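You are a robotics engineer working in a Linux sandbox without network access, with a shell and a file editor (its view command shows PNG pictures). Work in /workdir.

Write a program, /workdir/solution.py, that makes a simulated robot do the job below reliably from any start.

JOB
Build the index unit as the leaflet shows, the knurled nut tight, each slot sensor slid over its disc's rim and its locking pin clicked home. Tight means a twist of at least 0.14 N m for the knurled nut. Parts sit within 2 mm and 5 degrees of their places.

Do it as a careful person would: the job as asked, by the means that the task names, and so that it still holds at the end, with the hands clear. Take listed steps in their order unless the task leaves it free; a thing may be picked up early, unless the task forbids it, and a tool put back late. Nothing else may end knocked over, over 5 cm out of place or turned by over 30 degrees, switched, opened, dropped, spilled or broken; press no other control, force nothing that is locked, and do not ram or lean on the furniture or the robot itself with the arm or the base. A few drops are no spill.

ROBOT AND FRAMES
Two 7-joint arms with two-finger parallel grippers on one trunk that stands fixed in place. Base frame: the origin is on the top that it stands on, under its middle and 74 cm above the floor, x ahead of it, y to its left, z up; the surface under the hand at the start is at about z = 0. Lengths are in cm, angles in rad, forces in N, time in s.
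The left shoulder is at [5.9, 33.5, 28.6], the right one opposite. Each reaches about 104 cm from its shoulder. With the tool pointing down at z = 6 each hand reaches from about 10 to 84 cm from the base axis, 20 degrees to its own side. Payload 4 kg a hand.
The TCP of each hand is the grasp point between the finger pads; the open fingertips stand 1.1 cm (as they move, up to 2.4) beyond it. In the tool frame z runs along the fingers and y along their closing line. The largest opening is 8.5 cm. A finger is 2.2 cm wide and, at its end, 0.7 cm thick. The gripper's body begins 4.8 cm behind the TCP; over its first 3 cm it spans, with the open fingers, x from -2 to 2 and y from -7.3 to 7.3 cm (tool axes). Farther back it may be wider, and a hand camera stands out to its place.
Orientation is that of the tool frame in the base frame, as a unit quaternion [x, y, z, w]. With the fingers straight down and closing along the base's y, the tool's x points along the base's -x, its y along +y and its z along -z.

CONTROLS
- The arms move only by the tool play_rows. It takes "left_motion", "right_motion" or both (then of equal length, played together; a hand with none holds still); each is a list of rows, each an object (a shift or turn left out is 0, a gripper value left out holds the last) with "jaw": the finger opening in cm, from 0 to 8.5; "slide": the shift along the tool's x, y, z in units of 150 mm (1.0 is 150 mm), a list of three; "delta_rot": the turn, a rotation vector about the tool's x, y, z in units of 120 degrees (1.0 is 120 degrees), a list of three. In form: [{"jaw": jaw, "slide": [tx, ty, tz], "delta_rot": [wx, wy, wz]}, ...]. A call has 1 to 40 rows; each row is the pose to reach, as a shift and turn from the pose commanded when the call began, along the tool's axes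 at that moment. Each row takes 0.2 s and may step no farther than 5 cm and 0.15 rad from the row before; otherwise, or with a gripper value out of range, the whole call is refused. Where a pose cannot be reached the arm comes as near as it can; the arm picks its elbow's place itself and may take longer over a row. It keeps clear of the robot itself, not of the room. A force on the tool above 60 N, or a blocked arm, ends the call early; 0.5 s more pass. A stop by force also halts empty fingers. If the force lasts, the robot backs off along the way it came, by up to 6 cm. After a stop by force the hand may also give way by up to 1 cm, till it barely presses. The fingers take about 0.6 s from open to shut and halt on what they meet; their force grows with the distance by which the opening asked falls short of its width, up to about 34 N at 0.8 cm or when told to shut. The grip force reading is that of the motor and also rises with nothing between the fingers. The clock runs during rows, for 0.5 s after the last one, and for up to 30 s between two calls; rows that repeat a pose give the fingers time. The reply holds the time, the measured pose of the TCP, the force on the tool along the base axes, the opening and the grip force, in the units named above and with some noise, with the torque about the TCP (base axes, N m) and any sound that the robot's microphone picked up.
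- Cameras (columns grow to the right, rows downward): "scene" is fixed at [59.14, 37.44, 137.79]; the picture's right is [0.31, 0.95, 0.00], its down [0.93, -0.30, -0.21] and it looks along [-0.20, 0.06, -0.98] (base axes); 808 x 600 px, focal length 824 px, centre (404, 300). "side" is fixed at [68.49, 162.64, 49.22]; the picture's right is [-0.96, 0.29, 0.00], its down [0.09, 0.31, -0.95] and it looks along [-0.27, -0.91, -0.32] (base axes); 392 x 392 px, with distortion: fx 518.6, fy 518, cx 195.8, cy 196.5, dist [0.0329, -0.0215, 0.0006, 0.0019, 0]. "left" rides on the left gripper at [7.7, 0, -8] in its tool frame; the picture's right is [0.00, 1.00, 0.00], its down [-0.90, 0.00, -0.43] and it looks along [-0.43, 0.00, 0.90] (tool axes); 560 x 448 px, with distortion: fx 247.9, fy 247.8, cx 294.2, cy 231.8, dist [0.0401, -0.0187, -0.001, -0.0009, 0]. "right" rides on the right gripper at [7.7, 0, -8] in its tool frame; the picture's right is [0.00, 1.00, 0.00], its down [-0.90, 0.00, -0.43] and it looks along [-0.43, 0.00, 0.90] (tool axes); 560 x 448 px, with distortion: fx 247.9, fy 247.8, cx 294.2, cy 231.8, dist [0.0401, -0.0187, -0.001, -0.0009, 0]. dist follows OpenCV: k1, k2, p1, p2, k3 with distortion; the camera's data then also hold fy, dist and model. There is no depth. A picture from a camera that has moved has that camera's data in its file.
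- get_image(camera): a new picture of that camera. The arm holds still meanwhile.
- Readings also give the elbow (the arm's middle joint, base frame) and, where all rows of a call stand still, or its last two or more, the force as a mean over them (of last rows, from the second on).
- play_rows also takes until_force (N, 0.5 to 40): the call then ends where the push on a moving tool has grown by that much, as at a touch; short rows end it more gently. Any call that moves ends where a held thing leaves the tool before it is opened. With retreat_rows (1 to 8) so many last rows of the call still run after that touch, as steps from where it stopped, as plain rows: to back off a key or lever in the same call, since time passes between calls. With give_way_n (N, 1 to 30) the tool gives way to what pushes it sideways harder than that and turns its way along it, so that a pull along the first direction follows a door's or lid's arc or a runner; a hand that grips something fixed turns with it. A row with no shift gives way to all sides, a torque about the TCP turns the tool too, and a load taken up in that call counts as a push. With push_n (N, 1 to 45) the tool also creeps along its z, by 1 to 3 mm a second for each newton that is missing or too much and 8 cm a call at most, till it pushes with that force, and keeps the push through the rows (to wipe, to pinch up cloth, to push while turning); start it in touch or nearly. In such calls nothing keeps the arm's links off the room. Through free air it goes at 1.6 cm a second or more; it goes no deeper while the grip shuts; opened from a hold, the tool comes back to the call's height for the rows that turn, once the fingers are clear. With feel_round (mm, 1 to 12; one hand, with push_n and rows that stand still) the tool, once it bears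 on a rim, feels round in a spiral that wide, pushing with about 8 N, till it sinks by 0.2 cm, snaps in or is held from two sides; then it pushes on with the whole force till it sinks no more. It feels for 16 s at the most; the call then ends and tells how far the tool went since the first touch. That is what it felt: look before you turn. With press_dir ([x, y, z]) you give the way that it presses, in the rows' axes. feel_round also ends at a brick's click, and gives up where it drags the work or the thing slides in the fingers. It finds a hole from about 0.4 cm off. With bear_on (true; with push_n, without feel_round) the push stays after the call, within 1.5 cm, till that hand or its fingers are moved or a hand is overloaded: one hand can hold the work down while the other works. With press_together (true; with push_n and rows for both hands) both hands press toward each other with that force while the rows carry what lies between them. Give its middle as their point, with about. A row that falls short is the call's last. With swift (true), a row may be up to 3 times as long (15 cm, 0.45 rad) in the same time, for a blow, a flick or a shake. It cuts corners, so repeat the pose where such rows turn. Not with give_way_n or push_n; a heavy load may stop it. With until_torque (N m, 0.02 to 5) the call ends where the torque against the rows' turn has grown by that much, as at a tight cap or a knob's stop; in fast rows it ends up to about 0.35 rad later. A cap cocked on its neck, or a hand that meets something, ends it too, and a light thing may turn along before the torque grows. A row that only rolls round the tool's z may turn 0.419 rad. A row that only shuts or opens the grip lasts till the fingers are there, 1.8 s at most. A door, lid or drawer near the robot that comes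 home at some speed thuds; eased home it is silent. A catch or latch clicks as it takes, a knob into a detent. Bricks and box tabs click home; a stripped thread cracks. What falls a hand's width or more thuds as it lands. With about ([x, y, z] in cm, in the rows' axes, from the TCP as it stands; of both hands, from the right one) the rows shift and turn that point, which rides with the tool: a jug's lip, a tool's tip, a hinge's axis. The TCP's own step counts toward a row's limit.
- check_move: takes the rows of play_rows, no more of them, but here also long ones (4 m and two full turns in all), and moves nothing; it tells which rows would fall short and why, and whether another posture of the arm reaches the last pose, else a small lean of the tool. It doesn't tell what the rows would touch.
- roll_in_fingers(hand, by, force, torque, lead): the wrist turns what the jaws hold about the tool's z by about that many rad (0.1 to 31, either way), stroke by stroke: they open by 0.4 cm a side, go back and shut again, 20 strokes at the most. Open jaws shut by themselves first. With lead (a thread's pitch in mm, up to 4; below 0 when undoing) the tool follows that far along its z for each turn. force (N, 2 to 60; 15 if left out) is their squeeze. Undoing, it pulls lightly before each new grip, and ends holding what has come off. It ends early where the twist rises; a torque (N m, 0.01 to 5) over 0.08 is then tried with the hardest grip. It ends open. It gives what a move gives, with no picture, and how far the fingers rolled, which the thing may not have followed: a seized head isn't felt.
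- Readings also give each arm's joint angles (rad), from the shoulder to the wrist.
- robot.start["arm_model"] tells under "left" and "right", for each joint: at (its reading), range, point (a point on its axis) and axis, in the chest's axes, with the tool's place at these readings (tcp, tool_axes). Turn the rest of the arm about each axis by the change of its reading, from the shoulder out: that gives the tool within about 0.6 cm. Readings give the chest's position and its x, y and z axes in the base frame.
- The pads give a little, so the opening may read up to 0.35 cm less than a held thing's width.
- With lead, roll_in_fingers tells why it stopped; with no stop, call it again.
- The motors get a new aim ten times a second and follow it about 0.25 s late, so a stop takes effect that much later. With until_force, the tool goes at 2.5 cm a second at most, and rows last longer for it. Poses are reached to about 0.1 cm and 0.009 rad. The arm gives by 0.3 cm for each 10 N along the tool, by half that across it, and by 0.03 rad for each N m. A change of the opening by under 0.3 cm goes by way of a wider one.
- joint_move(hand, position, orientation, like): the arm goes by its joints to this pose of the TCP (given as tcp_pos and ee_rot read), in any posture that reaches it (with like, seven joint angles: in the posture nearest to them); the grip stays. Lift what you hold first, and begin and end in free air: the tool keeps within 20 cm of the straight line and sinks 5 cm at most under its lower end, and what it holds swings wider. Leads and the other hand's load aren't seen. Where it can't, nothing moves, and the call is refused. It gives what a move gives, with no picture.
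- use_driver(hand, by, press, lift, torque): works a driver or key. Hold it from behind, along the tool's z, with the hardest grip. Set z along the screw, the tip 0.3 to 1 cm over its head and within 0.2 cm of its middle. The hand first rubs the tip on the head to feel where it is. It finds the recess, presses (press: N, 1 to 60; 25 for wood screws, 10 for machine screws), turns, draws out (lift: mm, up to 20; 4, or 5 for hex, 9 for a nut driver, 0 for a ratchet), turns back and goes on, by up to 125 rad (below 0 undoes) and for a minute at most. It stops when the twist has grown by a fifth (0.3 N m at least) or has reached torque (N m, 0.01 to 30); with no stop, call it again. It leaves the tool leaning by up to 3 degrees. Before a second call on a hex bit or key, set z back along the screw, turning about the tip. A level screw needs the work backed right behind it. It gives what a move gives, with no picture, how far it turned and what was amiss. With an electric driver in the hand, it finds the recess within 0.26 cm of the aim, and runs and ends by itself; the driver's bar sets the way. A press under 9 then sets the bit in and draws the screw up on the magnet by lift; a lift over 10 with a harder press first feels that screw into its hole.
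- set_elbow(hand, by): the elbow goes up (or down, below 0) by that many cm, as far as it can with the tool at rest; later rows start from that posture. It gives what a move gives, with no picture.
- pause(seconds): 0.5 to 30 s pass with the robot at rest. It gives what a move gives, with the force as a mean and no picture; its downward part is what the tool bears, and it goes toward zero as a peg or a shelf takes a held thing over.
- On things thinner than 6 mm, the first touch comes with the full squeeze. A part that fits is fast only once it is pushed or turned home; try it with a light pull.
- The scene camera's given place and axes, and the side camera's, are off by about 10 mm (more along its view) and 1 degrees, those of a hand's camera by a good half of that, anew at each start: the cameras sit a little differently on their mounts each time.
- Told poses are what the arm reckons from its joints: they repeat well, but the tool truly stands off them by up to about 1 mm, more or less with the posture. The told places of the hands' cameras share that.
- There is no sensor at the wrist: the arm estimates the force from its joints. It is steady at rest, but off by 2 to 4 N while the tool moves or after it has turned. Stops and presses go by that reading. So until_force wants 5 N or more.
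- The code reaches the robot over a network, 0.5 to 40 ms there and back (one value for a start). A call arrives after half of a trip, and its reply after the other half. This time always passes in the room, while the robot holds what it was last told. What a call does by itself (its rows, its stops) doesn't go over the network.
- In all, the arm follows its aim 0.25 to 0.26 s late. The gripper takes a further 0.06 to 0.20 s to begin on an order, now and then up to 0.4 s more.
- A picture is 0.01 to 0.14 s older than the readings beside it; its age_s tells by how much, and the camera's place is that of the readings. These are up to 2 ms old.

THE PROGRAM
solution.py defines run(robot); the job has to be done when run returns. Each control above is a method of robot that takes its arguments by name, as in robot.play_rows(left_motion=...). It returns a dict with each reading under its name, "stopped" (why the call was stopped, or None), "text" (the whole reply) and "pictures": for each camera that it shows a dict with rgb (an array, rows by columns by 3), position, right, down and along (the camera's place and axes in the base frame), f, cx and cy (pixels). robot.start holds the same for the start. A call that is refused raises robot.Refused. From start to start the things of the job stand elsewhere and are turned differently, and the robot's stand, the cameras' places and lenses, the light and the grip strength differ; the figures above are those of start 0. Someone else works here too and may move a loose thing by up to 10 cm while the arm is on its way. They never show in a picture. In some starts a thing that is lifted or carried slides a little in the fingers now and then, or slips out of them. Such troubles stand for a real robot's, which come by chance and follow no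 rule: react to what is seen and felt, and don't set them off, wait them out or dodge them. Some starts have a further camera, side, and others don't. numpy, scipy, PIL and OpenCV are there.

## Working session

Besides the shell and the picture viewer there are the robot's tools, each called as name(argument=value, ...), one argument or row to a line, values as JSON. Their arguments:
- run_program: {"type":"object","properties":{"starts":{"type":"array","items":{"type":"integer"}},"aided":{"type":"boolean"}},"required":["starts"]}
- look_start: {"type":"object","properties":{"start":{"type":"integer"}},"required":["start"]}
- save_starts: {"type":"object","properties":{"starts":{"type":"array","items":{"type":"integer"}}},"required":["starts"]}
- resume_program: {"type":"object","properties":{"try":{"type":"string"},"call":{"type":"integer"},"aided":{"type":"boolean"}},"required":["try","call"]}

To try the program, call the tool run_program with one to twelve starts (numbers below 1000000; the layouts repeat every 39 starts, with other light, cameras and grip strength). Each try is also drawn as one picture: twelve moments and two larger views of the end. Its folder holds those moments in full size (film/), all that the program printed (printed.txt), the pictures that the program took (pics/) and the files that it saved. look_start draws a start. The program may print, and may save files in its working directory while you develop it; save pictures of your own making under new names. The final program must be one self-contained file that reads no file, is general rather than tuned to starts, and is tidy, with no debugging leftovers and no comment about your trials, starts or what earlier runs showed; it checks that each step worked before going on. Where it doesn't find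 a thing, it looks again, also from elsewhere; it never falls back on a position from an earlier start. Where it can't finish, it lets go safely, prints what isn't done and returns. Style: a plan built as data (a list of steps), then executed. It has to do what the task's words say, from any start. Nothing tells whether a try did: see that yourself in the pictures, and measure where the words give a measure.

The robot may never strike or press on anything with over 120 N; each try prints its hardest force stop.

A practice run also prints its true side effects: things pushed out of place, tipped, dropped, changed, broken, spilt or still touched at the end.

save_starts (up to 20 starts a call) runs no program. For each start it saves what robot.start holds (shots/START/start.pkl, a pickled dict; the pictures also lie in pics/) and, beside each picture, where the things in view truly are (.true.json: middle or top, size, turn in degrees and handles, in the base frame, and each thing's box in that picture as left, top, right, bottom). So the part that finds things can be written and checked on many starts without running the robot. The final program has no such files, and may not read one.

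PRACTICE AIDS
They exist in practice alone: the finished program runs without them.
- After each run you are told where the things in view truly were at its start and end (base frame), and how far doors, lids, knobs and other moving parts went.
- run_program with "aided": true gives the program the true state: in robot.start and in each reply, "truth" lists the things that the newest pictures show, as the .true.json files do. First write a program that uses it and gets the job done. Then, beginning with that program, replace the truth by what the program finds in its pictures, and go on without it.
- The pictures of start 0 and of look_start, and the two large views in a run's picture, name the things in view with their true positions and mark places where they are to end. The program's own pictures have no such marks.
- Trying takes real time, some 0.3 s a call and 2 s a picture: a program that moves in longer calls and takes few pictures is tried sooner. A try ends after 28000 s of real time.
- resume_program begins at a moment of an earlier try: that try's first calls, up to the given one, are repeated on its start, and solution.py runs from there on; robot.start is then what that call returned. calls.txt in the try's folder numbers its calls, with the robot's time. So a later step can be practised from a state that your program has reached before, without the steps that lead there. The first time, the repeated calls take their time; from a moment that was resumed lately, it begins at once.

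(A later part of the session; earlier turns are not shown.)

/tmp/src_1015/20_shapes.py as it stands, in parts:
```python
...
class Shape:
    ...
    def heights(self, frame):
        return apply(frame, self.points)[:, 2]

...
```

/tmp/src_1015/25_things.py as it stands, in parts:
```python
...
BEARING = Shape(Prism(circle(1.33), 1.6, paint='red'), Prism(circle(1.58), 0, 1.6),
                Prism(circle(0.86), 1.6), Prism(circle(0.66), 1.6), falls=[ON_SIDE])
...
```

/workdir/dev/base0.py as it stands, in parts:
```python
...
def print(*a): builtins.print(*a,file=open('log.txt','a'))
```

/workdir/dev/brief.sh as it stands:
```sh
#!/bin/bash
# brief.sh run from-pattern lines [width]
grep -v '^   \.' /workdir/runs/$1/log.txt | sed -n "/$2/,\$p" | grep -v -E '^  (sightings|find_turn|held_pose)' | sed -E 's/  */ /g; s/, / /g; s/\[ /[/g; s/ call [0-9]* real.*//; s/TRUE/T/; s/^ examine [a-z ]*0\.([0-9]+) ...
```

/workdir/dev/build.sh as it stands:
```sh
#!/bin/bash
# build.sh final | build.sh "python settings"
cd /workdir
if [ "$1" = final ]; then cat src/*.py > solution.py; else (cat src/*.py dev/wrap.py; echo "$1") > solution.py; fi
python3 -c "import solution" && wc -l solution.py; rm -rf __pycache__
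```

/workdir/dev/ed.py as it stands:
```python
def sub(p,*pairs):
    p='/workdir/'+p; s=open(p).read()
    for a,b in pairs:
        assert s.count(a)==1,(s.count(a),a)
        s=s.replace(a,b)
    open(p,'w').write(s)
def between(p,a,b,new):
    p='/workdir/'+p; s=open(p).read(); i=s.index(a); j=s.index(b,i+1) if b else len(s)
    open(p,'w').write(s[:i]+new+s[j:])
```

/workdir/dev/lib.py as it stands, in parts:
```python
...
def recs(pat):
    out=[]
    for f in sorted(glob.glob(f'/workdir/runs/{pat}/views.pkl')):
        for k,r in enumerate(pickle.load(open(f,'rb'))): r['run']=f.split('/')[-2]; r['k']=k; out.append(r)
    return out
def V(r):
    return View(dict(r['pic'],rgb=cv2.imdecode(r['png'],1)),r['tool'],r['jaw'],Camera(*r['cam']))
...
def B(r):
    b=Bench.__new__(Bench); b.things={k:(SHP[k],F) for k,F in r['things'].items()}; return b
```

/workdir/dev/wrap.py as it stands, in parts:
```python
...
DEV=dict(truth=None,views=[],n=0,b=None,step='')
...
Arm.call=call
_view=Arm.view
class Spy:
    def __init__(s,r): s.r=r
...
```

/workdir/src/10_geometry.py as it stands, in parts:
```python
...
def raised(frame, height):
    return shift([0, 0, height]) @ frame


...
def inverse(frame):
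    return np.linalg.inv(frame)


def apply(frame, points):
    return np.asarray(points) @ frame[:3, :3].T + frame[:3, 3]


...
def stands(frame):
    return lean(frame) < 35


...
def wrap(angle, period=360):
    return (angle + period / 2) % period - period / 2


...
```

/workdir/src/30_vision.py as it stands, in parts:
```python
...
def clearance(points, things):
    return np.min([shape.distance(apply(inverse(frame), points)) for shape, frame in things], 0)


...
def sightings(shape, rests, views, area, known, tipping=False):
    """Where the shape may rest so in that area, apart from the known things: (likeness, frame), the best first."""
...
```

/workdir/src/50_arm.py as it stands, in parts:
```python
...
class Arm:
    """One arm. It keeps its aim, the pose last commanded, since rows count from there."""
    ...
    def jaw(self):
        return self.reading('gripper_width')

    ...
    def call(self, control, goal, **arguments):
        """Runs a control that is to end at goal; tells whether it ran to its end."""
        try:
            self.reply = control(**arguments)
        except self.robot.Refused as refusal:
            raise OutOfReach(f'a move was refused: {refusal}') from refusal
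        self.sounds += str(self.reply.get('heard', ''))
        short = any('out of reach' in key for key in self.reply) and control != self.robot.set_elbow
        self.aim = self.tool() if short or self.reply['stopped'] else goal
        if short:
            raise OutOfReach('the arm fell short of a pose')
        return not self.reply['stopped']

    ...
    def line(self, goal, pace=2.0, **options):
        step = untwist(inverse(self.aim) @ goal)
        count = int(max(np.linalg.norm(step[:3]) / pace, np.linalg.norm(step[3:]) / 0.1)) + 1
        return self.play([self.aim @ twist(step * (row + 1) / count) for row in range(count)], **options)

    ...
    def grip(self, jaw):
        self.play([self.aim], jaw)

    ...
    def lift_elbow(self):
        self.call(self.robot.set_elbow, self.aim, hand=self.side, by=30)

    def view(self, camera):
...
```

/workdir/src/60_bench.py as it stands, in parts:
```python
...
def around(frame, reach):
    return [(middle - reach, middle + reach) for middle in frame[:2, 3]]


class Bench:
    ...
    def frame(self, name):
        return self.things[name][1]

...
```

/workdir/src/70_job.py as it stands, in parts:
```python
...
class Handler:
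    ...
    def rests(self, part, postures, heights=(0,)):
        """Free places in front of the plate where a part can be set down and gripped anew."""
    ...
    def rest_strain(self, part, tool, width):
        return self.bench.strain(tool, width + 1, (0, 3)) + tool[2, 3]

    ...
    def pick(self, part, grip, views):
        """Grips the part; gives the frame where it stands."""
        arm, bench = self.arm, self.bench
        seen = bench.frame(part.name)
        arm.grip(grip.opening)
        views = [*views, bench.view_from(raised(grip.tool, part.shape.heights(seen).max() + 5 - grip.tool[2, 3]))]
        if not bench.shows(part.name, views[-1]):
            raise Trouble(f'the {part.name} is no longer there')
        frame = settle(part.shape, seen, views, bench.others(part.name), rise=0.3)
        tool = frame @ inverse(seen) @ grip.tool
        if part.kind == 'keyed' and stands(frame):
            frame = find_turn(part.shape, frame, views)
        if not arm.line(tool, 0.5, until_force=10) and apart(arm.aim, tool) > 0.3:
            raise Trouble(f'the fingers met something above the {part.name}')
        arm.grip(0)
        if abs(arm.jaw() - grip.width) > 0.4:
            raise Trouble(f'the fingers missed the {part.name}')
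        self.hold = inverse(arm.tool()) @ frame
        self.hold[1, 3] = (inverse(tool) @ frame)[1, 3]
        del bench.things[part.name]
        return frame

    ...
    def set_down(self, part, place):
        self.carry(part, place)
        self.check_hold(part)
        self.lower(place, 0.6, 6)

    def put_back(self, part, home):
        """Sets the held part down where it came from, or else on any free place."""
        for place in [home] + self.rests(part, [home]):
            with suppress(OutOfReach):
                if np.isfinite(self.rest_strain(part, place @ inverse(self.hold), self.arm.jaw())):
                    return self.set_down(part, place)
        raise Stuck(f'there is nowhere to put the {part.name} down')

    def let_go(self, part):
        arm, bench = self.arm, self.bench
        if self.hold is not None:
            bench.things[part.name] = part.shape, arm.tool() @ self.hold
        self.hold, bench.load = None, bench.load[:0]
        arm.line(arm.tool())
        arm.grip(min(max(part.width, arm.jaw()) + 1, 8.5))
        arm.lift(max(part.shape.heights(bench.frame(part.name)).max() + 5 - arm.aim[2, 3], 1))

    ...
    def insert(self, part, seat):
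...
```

run_program(
  starts=[7,17,29,31,37,8,2,14],
  aided=true,
)

```text
start 7: the program ran to its end; ended at 450 s after 222 calls; force stops 0; side effects: none; picture: runs/046_start7/film.png
truly, at the start (base frame, cm): ball bearing middle [21.0, 32.1, 0.8], turned -47.0 degrees; index shaft middle [41.0, 34.5, 4.1], turned 121.0 degrees; timing pulley middle [39.7, 27.5, 0.9], turned -132.0 degrees; slotted disc middle [38.8, 42.9, 0.6], turned 130.0 degrees; spacer ring middle [34.7, 55.6, 0.5], turned -175.0 degrees; home disc middle [30.2, 49.1, 0.6], turned -123.0 degrees; short slot sensor middle [-0.3, 24.9, 2.8], turned -61.0 degrees; tall slot sensor middle [10.2, 22.5, 3.9], turned -159.0 degrees; knurled nut middle [46.6, 31.1, 0.7], turned 143.0 degrees; locking pin middle [5.7, 11.3, 1.8], turned -71.0 degrees; locking pin middle [19.1, 41.5, 1.8], turned -130.0 degrees; index unit leaflet middle [37.0, 3.1, 13.3], turned -139.0 degrees; shaft board middle [18.0, 8.1, 1.1], turned -135.0 degrees
truly, at the end (base frame, cm): ball bearing middle [29.0, 26.2, 2.5], turned -66.0 degrees; index shaft middle [29.0, 26.2, 5.9], turned 107.0 degrees; timing pulley middle [29.0, 26.2, 5.0], turned 108.0 degrees; slotted disc middle [29.0, 26.2, 6.5], turned 106.0 degrees; spacer ring middle [29.0, 26.2, 7.5], turned 138.0 degrees; home disc middle [29.0, 26.1, 8.6], turned 107.0 degrees; short slot sensor middle [-0.3, 24.9, 2.8], turned -61.0 degrees; tall slot sensor middle [10.2, 22.5, 3.9], turned -159.0 degrees; knurled nut middle [29.0, 26.2, 10.5], turned 19.0 degrees; locking pin middle [5.7, 11.3, 1.8], turned -71.0 degrees; locking pin middle [19.1, 41.5, 1.8], turned -130.0 degrees; index unit leaflet middle [37.0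, 3.1, 13.3], turned -139.0 degrees; shaft board middle [18.0, 8.1, 1.1], turned -135.0 degrees
Stopped, since the arm fell short of a pose. Not done: run the nut down; tighten the nut; turn the notch toward the stripe; slide the short sensor in; slide the tall sensor in; pin the short sensor; pin the tall sensor; check the notch; check the unit; take the hand away

start 17: the program ran to its end; ended at 205 s after 73 calls; force stops 0; side effects: ix shaft is still touched; picture: runs/046_start17/film.png
truly, at the start (base frame, cm): ball bearing middle [27.2, 47.3, 0.8], turned -104.0 degrees; index shaft middle [2.7, 24.9, 4.1], turned -15.0 degrees; timing pulley middle [20.0, 32.8, 0.9], turned -4.0 degrees; slotted disc middle [32.4, 57.5, 0.6], turned 105.0 degrees; spacer ring middle [24.3, 37.5, 0.5], turned 105.0 degrees; home disc middle [46.0, 36.9, 0.6], turned -119.0 degrees; short slot sensor middle [3.4, 10.1, 2.8], turned 87.0 degrees; tall slot sensor middle [7.1, 18.6, 3.9], turned 139.0 degrees; knurled nut middle [37.4, 51.8, 0.7], turned 25.0 degrees; locking pin middle [26.3, 34.1, 1.8], turned -126.0 degrees; locking pin middle [24.8, 13.2, 1.8], turned -126.0 degrees; index unit leaflet middle [43.3, 6.0, 13.3], turned -141.0 degrees; shaft board middle [18.0, 8.1, 1.1], turned -135.0 degrees
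truly, at the end (base frame, cm): ball bearing middle [29.0, 26.2, 2.5], turned -147.0 degrees; index shaft middle [2.6, 24.9, 4.1], turned -15.0 degrees; timing pulley middle [20.0, 32.8, 0.9], turned -4.0 degrees; slotted disc middle [32.4, 57.5, 0.6], turned 105.0 degrees; spacer ring middle [24.3, 37.5, 0.5], turned 105.0 degrees; home disc middle [46.0, 36.9, 0.6], turned -119.0 degrees; short slot sensor middle [3.4, 10.1, 2.8], turned 87.0 degrees; tall slot sensor middle [7.1, 18.6, 3.9], turned 139.0 degrees; knurled nut middle [37.4, 51.8, 0.7], turned 25.0 degrees; locking pin middle [26.3, 34.1, 1.8], turned -126.0 degrees; locking pin middle [24.8, 13.2, 1.8], turned -126.0 degrees; shaft board middle [18.0, 8.1, 1.1], turned -135.0 degrees; index unit leaflet middle [43.3, 6.0, 13.3], turned -141.0 degrees
Stopped, since there is nowhere to put the shaft down. Not done: put the shaft into the bearing; find the shaft's flat; put the pulley on the shaft; put the slotted disc on the shaft; put the spacer on the shaft; put the home disc on the shaft; set the nut on the thread; run the nut down; tighten the nut; turn the notch toward the stripe; slide the short sensor in; slide the tall sensor in; pin the short sensor; pin the tall sensor; check the notch; check the unit; take the hand away

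start 29: the program ran to its end; ended at 436 s after 216 calls; force stops 0; side effects: none; picture: runs/046_start29/film.png
truly, at the start (base frame, cm): ball bearing middle [29.5, 56.5, 0.8], turned 120.0 degrees; index shaft middle [27.6, 48.9, 4.1], turned -118.0 degrees; timing pulley middle [18.3, 31.5, 0.9], turned 12.0 degrees; slotted disc middle [41.5, 29.2, 0.6], turned -162.0 degrees; spacer ring middle [46.8, 44.9, 0.5], turned 119.0 degrees; home disc middle [28.1, 39.4, 0.6], turned 45.0 degrees; short slot sensor middle [2.7, 23.3, 2.8], turned 124.0 degrees; tall slot sensor middle [14.9, 20.0, 3.9], turned 134.0 degrees; knurled nut middle [33.7, 42.4, 0.7], turned 16.0 degrees; locking pin middle [8.8, 19.6, 1.8], turned 172.0 degrees; locking pin middle [32.6, 1.4, 1.8], turned 91.0 degrees; index unit leaflet middle [56.6, 18.6, 13.3], turned -136.0 degrees; shaft board middle [25.1, 15.2, 1.1], turned -135.0 degrees
truly, at the end (base frame, cm): ball bearing middle [36.1, 33.2, 2.5], turned 59.0 degrees; index shaft middle [36.1, 33.2, 5.9], turned -136.0 degrees; timing pulley middle [36.0, 33.3, 5.0], turned -133.0 degrees; slotted disc middle [36.1, 33.2, 6.5], turned -135.0 degrees; spacer ring middle [36.1, 33.2, 7.5], turned 86.0 degrees; home disc middle [36.0, 33.2, 8.6], turned -137.0 degrees; short slot sensor middle [2.7, 23.3, 2.8], turned 124.0 degrees; tall slot sensor middle [14.9, 20.0, 3.9], turned 134.0 degrees; knurled nut middle [36.1, 33.2, 10.5], turned -166.0 degrees; locking pin middle [8.8, 19.6, 1.8], turned 172.0 degrees; locking pin middle [32.6, 1.4, 1.8], turned 91.0 degrees; index unit leaflet middle [56.6, 18.6, 13.3], turned -136.0 degrees; shaft board middle [25.1, 15.2, 1.1], turned -135.0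 degrees
Stopped, since the arm fell short of a pose. Not done: run the nut down; tighten the nut; turn the notch toward the stripe; slide the short sensor in; slide the tall sensor in; pin the short sensor; pin the tall sensor; check the notch; check the unit; take the hand away

start 31: the program ran to its end; ended at 621 s after 307 calls; force stops 0; side effects: none; picture: runs/046_start31/film.png
truly, at the start (base frame, cm): ball bearing middle [50.2, 58.6, 0.8], turned -143.0 degrees; index shaft middle [18.4, 40.4, 4.1], turned -41.0 degrees; timing pulley middle [65.1, 51.2, 0.9], turned 147.0 degrees; slotted disc middle [48.1, 67.8, 0.6], turned 4.0 degrees; spacer ring middle [55.1, 63.5, 0.5], turned -142.0 degrees; home disc middle [58.7, 71.0, 0.6], turned 22.0 degrees; short slot sensor middle [35.5, 43.8, 2.8], turned 111.0 degrees; tall slot sensor middle [39.7, 63.1, 3.9], turned -147.0 degrees; knurled nut middle [37.0, 57.2, 0.7], turned -55.0 degrees; locking pin middle [33.6, 18.9, 1.8], turned -35.0 degrees; locking pin middle [60.9, 46.6, 0.7], turned 43.0 degrees; index unit leaflet middle [61.2, 26.9, 13.3], turned -136.0 degrees; shaft board middle [39.2, 29.4, 1.1], turned -135.0 degrees
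truly, at the end (base frame, cm): ball bearing middle [50.2, 47.4, 2.5], turned -106.0 degrees; index shaft middle [50.2, 47.4, 5.9], turned -24.0 degrees; timing pulley middle [50.2, 47.4, 5.0], turned -24.0 degrees; slotted disc middle [50.2, 47.4, 6.5], turned -24.0 degrees; spacer ring middle [50.2, 47.4, 7.5], turned -145.0 degrees; home disc middle [50.2, 47.4, 8.6], turned -25.0 degrees; short slot sensor middle [35.5, 43.8, 2.8], turned 111.0 degrees; tall slot sensor middle [39.7, 63.1, 3.9], turned -147.0 degrees; knurled nut middle [50.2, 47.4, 10.5], turned 167.0 degrees; locking pin middle [33.6, 18.9, 1.8], turned -35.0 degrees; locking pin middle [60.9, 46.6, 0.7], turned 43.0 degrees; index unit leaflet middle [61.2, 26.9, 13.3], turned -136.0 degrees; shaft board middle [39.2, 29.4, 1.1], turned -135.0 degrees
Stopped, since the arm fell short of a pose. Not done: run the nut down; tighten the nut; turn the notch toward the stripe; slide the short sensor in; slide the tall sensor in; pin the short sensor; pin the tall sensor; check the notch; check the unit; take the hand away

start 37: the program ran to its end; ended at 438 s after 213 calls; force stops 0; side effects: none; picture: runs/046_start37/film.png
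truly, at the start (base frame, cm): ball bearing middle [34.6, 43.5, 0.8], turned 92.0 degrees; index shaft middle [23.0, 25.8, 4.1], turned -93.0 degrees; timing pulley middle [29.1, 37.1, 0.9], turned -81.0 degrees; slotted disc middle [26.7, 49.3, 0.6], turned -15.0 degrees; spacer ring middle [44.4, 31.4, 0.5], turned -16.0 degrees; home disc middle [47.9, 45.9, 0.6], turned 27.0 degrees; short slot sensor middle [28.9, 1.8, 2.8], turned -161.0 degrees; tall slot sensor middle [17.4, 39.8, 3.9], turned 142.0 degrees; knurled nut middle [37.8, 48.2, 0.7], turned 35.0 degrees; locking pin middle [23.2, 3.1, 1.8], turned 2.0 degrees; locking pin middle [2.2, 22.0, 1.8], turned -61.0 degrees; index unit leaflet middle [54.3, 18.3, 13.3], turned -142.0 degrees; shaft board middle [25.1, 15.2, 1.1], turned -135.0 degrees
truly, at the end (base frame, cm): ball bearing middle [36.0, 33.2, 2.5], turned 79.0 degrees; index shaft middle [36.0, 33.2, 5.9], turned -75.0 degrees; timing pulley middle [36.0, 33.2, 5.0], turned -72.0 degrees; slotted disc middle [36.0, 33.3, 6.5], turned -72.0 degrees; spacer ring middle [36.0, 33.3, 7.5], turned 11.0 degrees; home disc middle [36.0, 33.2, 8.6], turned -73.0 degrees; short slot sensor middle [28.9, 1.8, 2.8], turned -161.0 degrees; tall slot sensor middle [17.4, 39.8, 3.9], turned 142.0 degrees; knurled nut middle [36.0, 33.2, 10.5], turned -120.0 degrees; locking pin middle [23.2, 3.1, 1.8], turned 2.0 degrees; locking pin middle [2.2, 22.0, 1.8], turned -61.0 degrees; index unit leaflet middle [54.3, 18.3, 13.3], turned -142.0 degrees; shaft board middle [25.1, 15.2, 1.1], turned -135.0 degrees
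Stopped, since the arm fell short of a pose. Not done: run the nut down; tighten the nut; turn the notch toward the stripe; slide the short sensor in; slide the tall sensor in; pin the short sensor; pin the tall sensor; check the notch; check the unit; take the hand away

start 8: the program ran to its end; ended at 402 s after 212 calls; force stops 0; side effects: none; picture: runs/046_start8/film.png
truly, at the start (base frame, cm): ball bearing middle [19.4, 38.4, 0.8], turned 98.0 degrees; index shaft middle [6.3, 18.9, 4.1], turned 29.0 degrees; timing pulley middle [43.5, 47.3, 0.9], turned 86.0 degrees; slotted disc middle [29.3, 56.2, 0.6], turned 146.0 degrees; spacer ring middle [35.7, 62.7, 0.5], turned 158.0 degrees; home disc middle [54.6, 42.0, 0.6], turned -151.0 degrees; short slot sensor middle [43.6, 55.4, 2.8], turned -56.0 degrees; tall slot sensor middle [20.9, 31.4, 3.9], turned 43.0 degrees; knurled nut middle [35.5, 50.0, 0.7], turned 7.0 degrees; locking pin middle [34.8, 22.3, 1.8], turned 101.0 degrees; locking pin middle [38.8, 24.0, 1.8], turned 135.0 degrees; index unit leaflet middle [51.7, 16.0, 13.3], turned -131.0 degrees; shaft board middle [25.1, 15.2, 1.1], turned -135.0 degrees
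truly, at the end (base frame, cm): ball bearing middle [36.0, 33.2, 2.5], turned 54.0 degrees; index shaft middle [36.1, 33.2, 5.9], turned 85.0 degrees; timing pulley middle [36.0, 33.2, 5.0], turned 85.0 degrees; slotted disc middle [36.0, 33.2, 6.5], turned 85.0 degrees; spacer ring middle [36.1, 33.2, 7.5], turned 97.0 degrees; home disc middle [36.0, 33.2, 8.6], turned 86.0 degrees; short slot sensor middle [43.6, 55.4, 2.8], turned -56.0 degrees; tall slot sensor middle [20.9, 31.4, 3.9], turned 43.0 degrees; knurled nut middle [36.1, 33.2, 10.5], turned -147.0 degrees; locking pin middle [34.8, 22.3, 1.8], turned 101.0 degrees; locking pin middle [38.8, 24.0, 1.8], turned 135.0 degrees; index unit leaflet middle [51.7, 16.0, 13.3], turned -131.0 degrees; shaft board middle [25.1, 15.2, 1.1], turned -135.0 degrees
Stopped, since the arm fell short of a pose. Not done: run the nut down; tighten the nut; turn the notch toward the stripe; slide the short sensor in; slide the tall sensor in; pin the short sensor; pin the tall sensor; check the notch; check the unit; take the hand away

start 2: the program ran to its end; ended at 390 s after 210 calls; force stops 0; side effects: none; picture: runs/046_start2/film.png
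truly, at the start (base frame, cm): ball bearing middle [65.5, 50.8, 0.8], turned -15.0 degrees; index shaft middle [52.1, 43.1, 4.1], turned -179.0 degrees; timing pulley middle [48.0, 54.8, 0.9], turned -64.0 degrees; slotted disc middle [31.5, 43.2, 0.6], turned 170.0 degrees; spacer ring middle [55.4, 53.9, 0.5], turned 97.0 degrees; home disc middle [28.2, 54.5, 0.6], turned -90.0 degrees; short slot sensor middle [20.3, 21.5, 2.8], turned -15.0 degrees; tall slot sensor middle [26.7, 33.6, 3.9], turned 32.0 degrees; knurled nut middle [43.9, 60.8, 0.7], turned 89.0 degrees; locking pin middle [26.9, 11.0, 1.8], turned 14.0 degrees; locking pin middle [22.2, 35.1, 1.8], turned 167.0 degrees; index unit leaflet middle [57.1, 22.7, 13.3], turned -136.0 degrees; shaft board middle [32.2, 22.3, 1.1], turned -135.0 degrees
truly, at the end (base frame, cm): ball bearing middle [43.1, 40.3, 2.5], turned -18.0 degrees; index shaft middle [43.2, 40.3, 5.9], turned -167.0 degrees; timing pulley middle [43.2, 40.3, 5.0], turned -168.0 degrees; slotted disc middle [43.1, 40.3, 6.5], turned -168.0 degrees; spacer ring middle [43.1, 40.3, 7.5], turned 78.0 degrees; home disc middle [43.1, 40.3, 8.6], turned -168.0 degrees; short slot sensor middle [20.3, 21.5, 2.8], turned -15.0 degrees; tall slot sensor middle [26.7, 33.6, 3.9], turned 32.0 degrees; knurled nut middle [43.2, 40.3, 10.5], turned -67.0 degrees; locking pin middle [26.9, 11.0, 1.8], turned 14.0 degrees; locking pin middle [22.2, 35.1, 1.8], turned 167.0 degrees; index unit leaflet middle [57.1, 22.7, 13.3], turned -136.0 degrees; shaft board middle [32.2, 22.3, 1.1], turned -135.0 degrees
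Stopped, since the arm fell short of a pose. Not done: run the nut down; tighten the nut; turn the notch toward the stripe; slide the short sensor in; slide the tall sensor in; pin the short sensor; pin the tall sensor; check the notch; check the unit; take the hand away

start 14: the program ran to its end; ended at 559 s after 252 calls; force stops 0; side effects: none; picture: runs/046_start14/film.png
truly, at the start (base frame, cm): ball bearing middle [57.8, 53.2, 0.8], turned 16.0 degrees; index shaft middle [17.9, 42.7, 4.1], turned 80.0 degrees; timing pulley middle [34.0, 59.3, 0.9], turned -93.0 degrees; slotted disc middle [38.9, 67.1, 0.6], turned -12.0 degrees; spacer ring middle [68.5, 48.3, 0.5], turned -99.0 degrees; home disc middle [37.0, 46.8, 0.6], turned 23.0 degrees; short slot sensor middle [30.2, 52.3, 2.8], turned 78.0 degrees; tall slot sensor middle [25.0, 31.5, 3.9], turned 23.0 degrees; knurled nut middle [45.3, 56.8, 0.7], turned -83.0 degrees; locking pin middle [39.4, 55.0, 1.8], turned 78.0 degrees; locking pin middle [31.7, 31.2, 1.8], turned -126.0 degrees; index unit leaflet middle [55.6, 22.3, 13.3], turned -134.0 degrees; shaft board middle [32.2, 22.3, 1.1], turned -135.0 degrees
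truly, at the end (base frame, cm): ball bearing middle [43.1, 40.3, 2.5], turned 15.0 degrees; index shaft middle [43.1, 40.3, 5.9], turned 90.0 degrees; timing pulley middle [43.1, 40.3, 5.0], turned 90.0 degrees; slotted disc middle [43.2, 40.3, 6.5], turned 90.0 degrees; spacer ring middle [43.2, 40.3, 7.5], turned -119.0 degrees; home disc middle [43.1, 40.3, 8.6], turned 90.0 degrees; short slot sensor middle [30.2, 52.3, 2.8], turned 78.0 degrees; tall slot sensor middle [25.0, 31.5, 3.9], turned 23.0 degrees; knurled nut middle [43.1, 40.3, 10.5], turned 121.0 degrees; locking pin middle [39.4, 55.0, 1.8], turned 78.0 degrees; locking pin middle [31.7, 31.2, 1.8], turned -126.0 degrees; index unit leaflet middle [55.6, 22.3, 13.3], turned -134.0 degrees; shaft board middle [32.2, 22.3, 1.1], turned -135.0 degrees
Stopped, since the arm fell short of a pose. Not done: run the nut down; tighten the nut; turn the notch toward the stripe; slide the short sensor in; slide the tall sensor in; pin the short sensor; pin the tall sensor; check the notch; check the unit; take the hand away
```

```bash
cd /workdir; grep -A22 -m1 "STEP run_nut_down" runs/046_start2/log.txt | sed -E 's/  */ /g' | cut -c1-230; echo; sed -n '/STEP fit shaft/,$p' runs/046_start17/log.txt | sed -E 's/  */ /g; s/err \[[^]]*\]//' | cut -c1-330
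```

```text
STEP run_nut_down call 198 real 594
 . 199 375.9 rows [43.26 40.37 15.47] y55 t0 err [-0.02 -0.05 -0.01] F [0.0, -0.3, -0.5] -0.01 w 3.64 TRUE [43.2, 40.3, 10.5] y-67.0 t0 z9.8 rel 100.0 index -167.0
 . 200 379.8 rows [43.26 40.37 15.47] y-39 t0 err [-0.03 -0.05 0.01] F [0.7, 0.1, 0.9] -0.24 w 3.64 TRUE [43.2, 40.3, 10.5] y-67.0 t0 z9.8 rel 100.0 index -167.0
 OUT the arm fell short of a pose
 . 201 382.8 swing [43.26 40.37 15.47] y-39 t0 err [-0.04 -0.01 0. ] F [0.5, 0.3, 0.6] -0.09 w 3.64 TRUE [43.2, 40.3, 10.5] y-67.0 t0 z9.8 rel 100.0 index -167.0
 TROUBLE the arm fell short of a pose
STEP run_nut_down call 201 real 601
 . 202 383.6 rows [43.22 40.36 15.47] y-39 t-0 err [-0.01 -0.01 -0.02] F [0.6, 0.2, 0.7] -0.08 w 3.64 TRUE [43.2, 40.3, 10.5] y-67.0 t0 z9.8 rel 100.0 index -167.0
 . 203 384.3 rows [43.22 40.36 15.47] y-39 t-0 err [-0.01 -0.01 -0.02] F [0.4, 0.0, 0.6] -0.08 w 3.64 TRUE [43.2, 40.3, 10.5] y-67.0 t0 z9.8 rel 100.0 index -167.0
 OUT the arm fell short of a pose
 . 204 385.1 swing [43.22 40.36 15.47] y-39 t-0 err [-0.01 -0.01 -0.02] F [0.6, 0.0, 0.6] -0.07 w 3.64 TRUE [43.2, 40.3, 10.5] y-67.0 t0 z9.8 rel 100.0 index -167.0
 TROUBLE the arm fell short of a pose
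STEP run_nut_down call 204 real 603
 . 205 385.8 rows [43.21 40.35 15.47] y-39 t-0 err [ 0. 0. -0.02] F [0.6, -0.1, 0.4] -0.05 w 3.64 TRUE [43.2, 40.3, 10.5] y-67.0 t0 z9.8 rel 100.0 index -167.0
 . 206 386.6 rows [43.21 40.35 15.47] y-39 t-0 err [-0.01 0. -0.02] F [0.3, -0.3, 0.6] -0.04 w 3.64 TRUE [43.2, 40.3, 10.5] y-67.0 t0 z9.8 rel 100.0 index -167.0
 OUT the arm fell short of a pose
 . 207 387.4 swing [43.21 40.35 15.47] y-39 t-0 err [ 0. 0.01 -0.02] F [0.2, -0.4, 0.6] -0.04 w 3.64 TRUE [43.2, 40.3, 10.5] y-67.0 t0 z9.8 rel 100.0 index -167.0
 TROUBLE the arm fell short of a pose
STEP run_nut_down call 207 real 605
 . 208 388.1 rows [43.21 40.36 15.47] y-39 t-0 err [ 0. -0.01 -0.02] F [0.1, -0.5, 0.5] -0.06 w 3.64 TRUE [43.2, 40.3, 10.5] y-67.0 t0 z9.8 rel 100.0 index -167.0
 . 209 388.8 rows [43.21 40.36 15.47] y-39 t-0 err [ 0. 0. -0.02] F [0.6, -0.4, 1.2] -0.03 w 3.64 TRUE [43.2, 40.3, 10.5] y-67.0 t0 z9.8 rel 100.0 index -167.0
 OUT the arm fell short of a pose
 . 210 389.7 swing [43.21 40.36 15.47] y-39 t-0 err [-0.01 0. -0.03] F [0.7, 0.0, 1.2] -0.06 w 3.64 TRUE [43.2, 40.3, 10.5] y-67.0 t0 z9.8 rel 100.0 index -167.0

STEP fit shaft call 59 real 288
 . 60 151.1 rows [29.07 26.1 14. ] y-195 t4  F [0.5, 1.1, -1.0] -0.17 w 4.19 TRUE [2.7, 24.9, 4.1] y-15.0 t0 z0.0 
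 . 61 154.4 swing [10.27 10.93 23.79] y-213 t2  F [-0.4, 0.7, -2.3] -0.14 w 4.19 TRUE [2.7, 24.9, 4.1] y-15.0 t0 z0.0 
 . 62 157.7 swing [-7.02 22.06 33. ] y-230 t0  F [2.0, -0.1, -2.3] -0.2 w 4.19 TRUE [2.7, 24.9, 4.1] y-15.0 t0 z0.0 
 . 63 170.6 swing [-4.87 29.21 14. ] y-143 t-35  F [-2.2, -3.3, -11.4] -0.1 w 4.19 TRUE [2.7, 24.9, 4.1] y-15.0 t0 z0.0 
 . 64 171.5 rows [-4.87 29.21 11.65] y-143 t-35  F [-0.4, -0.6, -10.7] -0.13 w 4.19 TRUE [2.7, 24.9, 4.1] y-15.0 t0 z0.0 
 . view 21 call 65 examine
 . 66 180.5 swing [-1.09 25.37 10.83] y41 t39  F [-0.4, -2.1, -3.3] -0.17 w 4.19 TRUE [2.7, 24.9, 4.1] y-15.0 t0 z0.0 
 . 67 188.7 swing [ 1.2 21.26 11.65] y-143 t-35  F [-0.4, 0.7, -3.7] -0.13 w 4.19 TRUE [2.7, 24.9, 4.1] y-15.0 t0 z0.0 
 . view 22 call 68 examine
 sightings SHAFT 0.42 [ 2.64 24.91 -0.01] y-0.7 l0.0 | 0.42 [ 2.64 24.91 -0. ] y-0.1 l0.0 (0s)
 examine shaft 0.42 [ 2.64 24.91 -0.01] y-0.7 l0.0 (65s)
 search shaft [ 2.64 24.91 -0.01] y-0.7 l0.0 TRUE [2.7, 24.9, 4.1] y-15.0 t0 z0.0 (65s)
 plan_move [ 2.14 24.42 5.63] y44 t32 -> [29.66 25.97 7.44] y-195 t32 (1s)
 . 69 190.9 rows {'jaw': 2.55} [ 1.2 21.26 11.65] y-143 t-35  F [-0.4, 1.3, -3.4] -0.19 w 2.59 TRUE [2.7, 24.9, 4.1] y-15.0 t0 z0.0 
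 . 70 199.8 swing [ 2.14 24.42 13.04] y44 t32  F [0.1, -3.0, -5.6] 0.06 w 2.59 TRUE [2.7, 24.9, 4.1] y-15.0 t0 z0.0 
 . view 23 call 71 pick
 . 72 203.6 rows {'until_force': 10} [ 2.06 24.53 5.67] y34 t32  F [-1.4, 1.3, 1.8] -0.12 w 2.59 TRUE [2.7, 24.9, 4.1] y-15.0 t0 z0.0 
 . 73 204.7 rows {'jaw': 0.0} [ 2.06 24.53 5.67] y34 t32  F [-0.8, 0.5, 0.3] -0.06 w 1.22 TRUE [2.6, 24.9, 4.1] y-15.0 t0 z0.0 
END 73 real 406
```

```bash
cd /workdir && python3 - <<'E'
exec(open('dev/ed.py').read())
sub('src/50_arm.py',
(" for key in self.reply) and control != self.robot.set_elbow"," for key in self.reply)"),
('''        self.call(self.robot.set_elbow, self.aim, hand=self.side, by=30)
''','''        with suppress(self.robot.Refused):
            self.reply = self.robot.set_elbow(hand=self.side, by=30)
'''))
sub('src/70_job.py',
('''        tool = frame @ inverse(seen) @ grip.tool
        if part.kind == 'keyed' and stands(frame):
''','''        if stands(frame) and part.kind != 'sensor':
            frame[:3, :3] = seen[:3, :3]
        tool = frame @ inverse(seen) @ grip.tool
        if stands(frame) and part.kind == 'keyed':
'''))
between('src/70_job.py','    def put_back(self','    def let_go(self',
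'''    def put_back(self, part, home):
        """Sets the held part down where it came from, else on a free place, else right under the hand."""
        arm = self.arm
        for place in [home] + self.rests(part, [home]):
            with suppress(OutOfReach):
                if np.isfinite(self.rest_strain(part, place @ inverse(self.hold), arm.jaw())):
                    return self.set_down(part, place)
        arm.line(raised(arm.aim, -part.shape.heights(arm.aim @ self.hold).min()), 0.3, until_force=7)

''')
sub('dev/wrap.py',("_view=Arm.view\n","_le=Arm.lift_elbow\ndef le(self): DEV['n']+=1; _le(self)\nArm.lift_elbow=le\n_view=Arm.view\n"))
E
dev/build.sh "ATTEMPTS=4"; for s in 7 31 14; do dev/brief.sh 046_start$s 'STEP fit bearing' 70 130 | grep -v -E '^ (=|plan)' | sed -E 's/ T \[.*//' | tr '\n' ';' | cut -c1-1500; echo; done
```

```text
1723 solution.py
STEP fit bearing; ex81 [25.5 36.9 -0.0] y-0 l0 (37s); ex81 [25.5 36.8 -0. ] y-1 l0 (21s); lower gap -0,03; move True;STEP fit shaft; ex45 [41.0 34.4 -0.0] y0 l0; lower gap 0,04; move True;STEP find_flat;STEP fit pulley; ex79 [39.7 27.4 0.0] y1 l0 (12s); lower gap 0,00 (14s); move True;STEP fit slotted disc; ex41 [38.7 42.9 -0.0] y4 l0; lower gap -0,02 (13s); move True;STEP fit spacer; ex86 [34.7 55.6 -0.0] y0 l0; lower gap -0,02 (11s); move True;STEP fit home disc; ex46 [30.2 49.1 -0.0] y-0 l0 (10s); lower gap 0,01; move True;STEP fit nut; ex76 [46.6 31.1 0.0] y-0 l0; lower gap -0,07; move True;STEP run_nut_down; OUT the arm fell short of a pose; TROUBLE the arm fell short of a pose;STEP run_nut_down; OUT the arm fell short of a pose; TROUBLE the arm fell short of a pose;STEP run_nut_down; OUT the arm fell short of a pose; TROUBLE the arm fell short of a pose;STEP run_nut_down; OUT the arm fell short of a pose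; TROUBLE the arm fell short of a pose;END 222 real 657;

STEP fit bearing; ex80 [50.2 58.5 0.0] y0 l0 (29s); TROUBLE the fingers missed the bearing;STEP fit bearing; ex23 [55.0 62.1 1.2] y103 l54 (68s); ex22 [55.5 63.2 0.2] y137 l10 (90s); ex80 [42.0 55.6 0.0] y-0 l0 (20s); lower gap 0,06; move True;STEP fit shaft; ex34 [18.4 40.3 0.0] y0 l0 (14s); lower gap 0,12; move True;STEP find_flat;STEP fit pulley; ex81 [65.0 51.2 -0.0] y-0 l0 (12s); lower gap 0,04 (17s); move True;STEP fit slotted disc; ex48 [48.0 67.7 -0.0] y-1 l0 (15s); TROUBLE SLIP;STEP fit slotted disc; ex51 [47.8 67.4 -0. ] y-1 l0 (20s); ex55 [47.8 67.4 -0.0] y-1 l0 (27s); lower gap -0,13 (13s); move True;STEP fit spacer; ex84 [55.0 63.5 -0.0] y-0 l0; lower gap -0,01 (11s); move True;STEP fit home disc; ex44 [58.6 71.0 -0.0] y0 l0 (10s); lower gap 0,05; move True;STEP fit nut; ex56 [36.9 57.2 0.0] y0 l0; lower gap 0,05; move True;STEP run_nut_down; OUT the arm fell short of a pose; TROUBLE the arm fell short of a pose;STEP run_nut_down; OUT the arm fell short of a pose; TROUBLE the arm fell short of a pose;STEP run_nut_down; OUT the arm fell short of a pose; TROUBLE the arm fell short of a pose;STEP run_nut_down; OUT the arm fell short of a pose; TROUBLE the arm fell short of a pose;END 307 real 975;

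STEP fit bearing; ex77 [57.6 53.2 0. ] y1 l0 (25s); lower gap 0,04; move True;STEP fit shaft; ex40 [17.8 42.5 0.0] y1 l0 (16s); lower gap 0,29; move True;STEP find_flat;STEP fit pulley; ex84 [33.8 59.2 -0.0] y-1 l0 (12s); lower gap 0,00 (11s); move True;STEP fit slotted disc; ex41 [38.7 67.0 -0.0] y-0 l0; TROUBLE the slotted disc is no longer there;STEP fit slotted disc; ex05 [33.6 62.2 1.7] y-96 l144 (85s); ex41 [34.1 58.9 -0.0] y-0 l0 (79s); lower gap -0,06 (13s); move True;STEP fit spacer; ex81 [68.3 48.3 -0.0] y-0 l0 (10s); lower gap -0,05 (10s); move True;STEP fit home disc; ex41 [36.9 46.8 -0. ] y0 l0 (11s); lower gap -0,05; move True;STEP fit nut; ex56 [45.0 56.7 -0.0] y0 l0; lower gap -0,07; move True;STEP run_nut_down; OUT the arm fell short of a pose; TROUBLE the arm fell short of a pose;STEP run_nut_down; OUT the arm fell short of a pose; TROUBLE the arm fell short of a pose;STEP run_nut_down; OUT the arm fell short of a pose; TROUBLE the arm fell short of a pose;STEP run_nut_down; OUT the arm fell short of a pose; TROUBLE the arm fell short of a pose;END 252 real 881;
```

```bash
cd /workdir && python3 - <<'E'
exec(open('dev/ed.py').read())
between('src/30_vision.py','def can_rest(','def sightings(',
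'''def can_rest(shape, frame, known):
    """Whether the shape is borne by the table or a known thing there, and neither inside one nor round one."""
    points = apply(frame, shape.points)
    room = np.minimum(clearance(points, known), points[:, 2])
    if room.min() > 0.5 or np.mean(room < -0.35) > 0.03 or clearance(apply(frame, [shape.middle]), known)[0] < 0.1:
        return False
    others = np.vstack([apply(place, other.points) for other, place in known])
    return np.sum(clearance(others, [(shape, frame)]) < -0.4) < 3


''')
E
cat > /tmp/t.py <<'E'
import sys; sys.path.insert(0,'/workdir/dev')
from lib import *
R=[r for r in recs('046_start31') if r['part']=='bearing' and r['who'][-1]=='examine'][2:]
for k in 0,4:
    vs=[V(r) for r in R[k:k+4]]; b=B(R[k]); print([(round(f[0][0],2),f[0][1][:3,3].round(1)) for f in b.sightings('bearing',BEARING,vs,around(b.frame('bearing'),5))])
E
python3 /tmp/t.py; dev/build.sh "ATTEMPTS=4"
```

```text
[(0, array([0., 0., 0.])), (np.float64(0.18), array([55.4, 64.1,  1.6])), (np.float64(0.19), array([55.2, 62.5,  2.9])), (np.float64(0.23), array([55.1, 62.2,  1.3]))]
[(0, array([0., 0., 0.])), (np.float64(0.13), array([55. , 62.7,  1.6])), (np.float64(0.17), array([55.2, 63.6,  0.7])), (np.float64(0.19), array([55. , 62.9,  0.5]))]
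1726 solution.py
```

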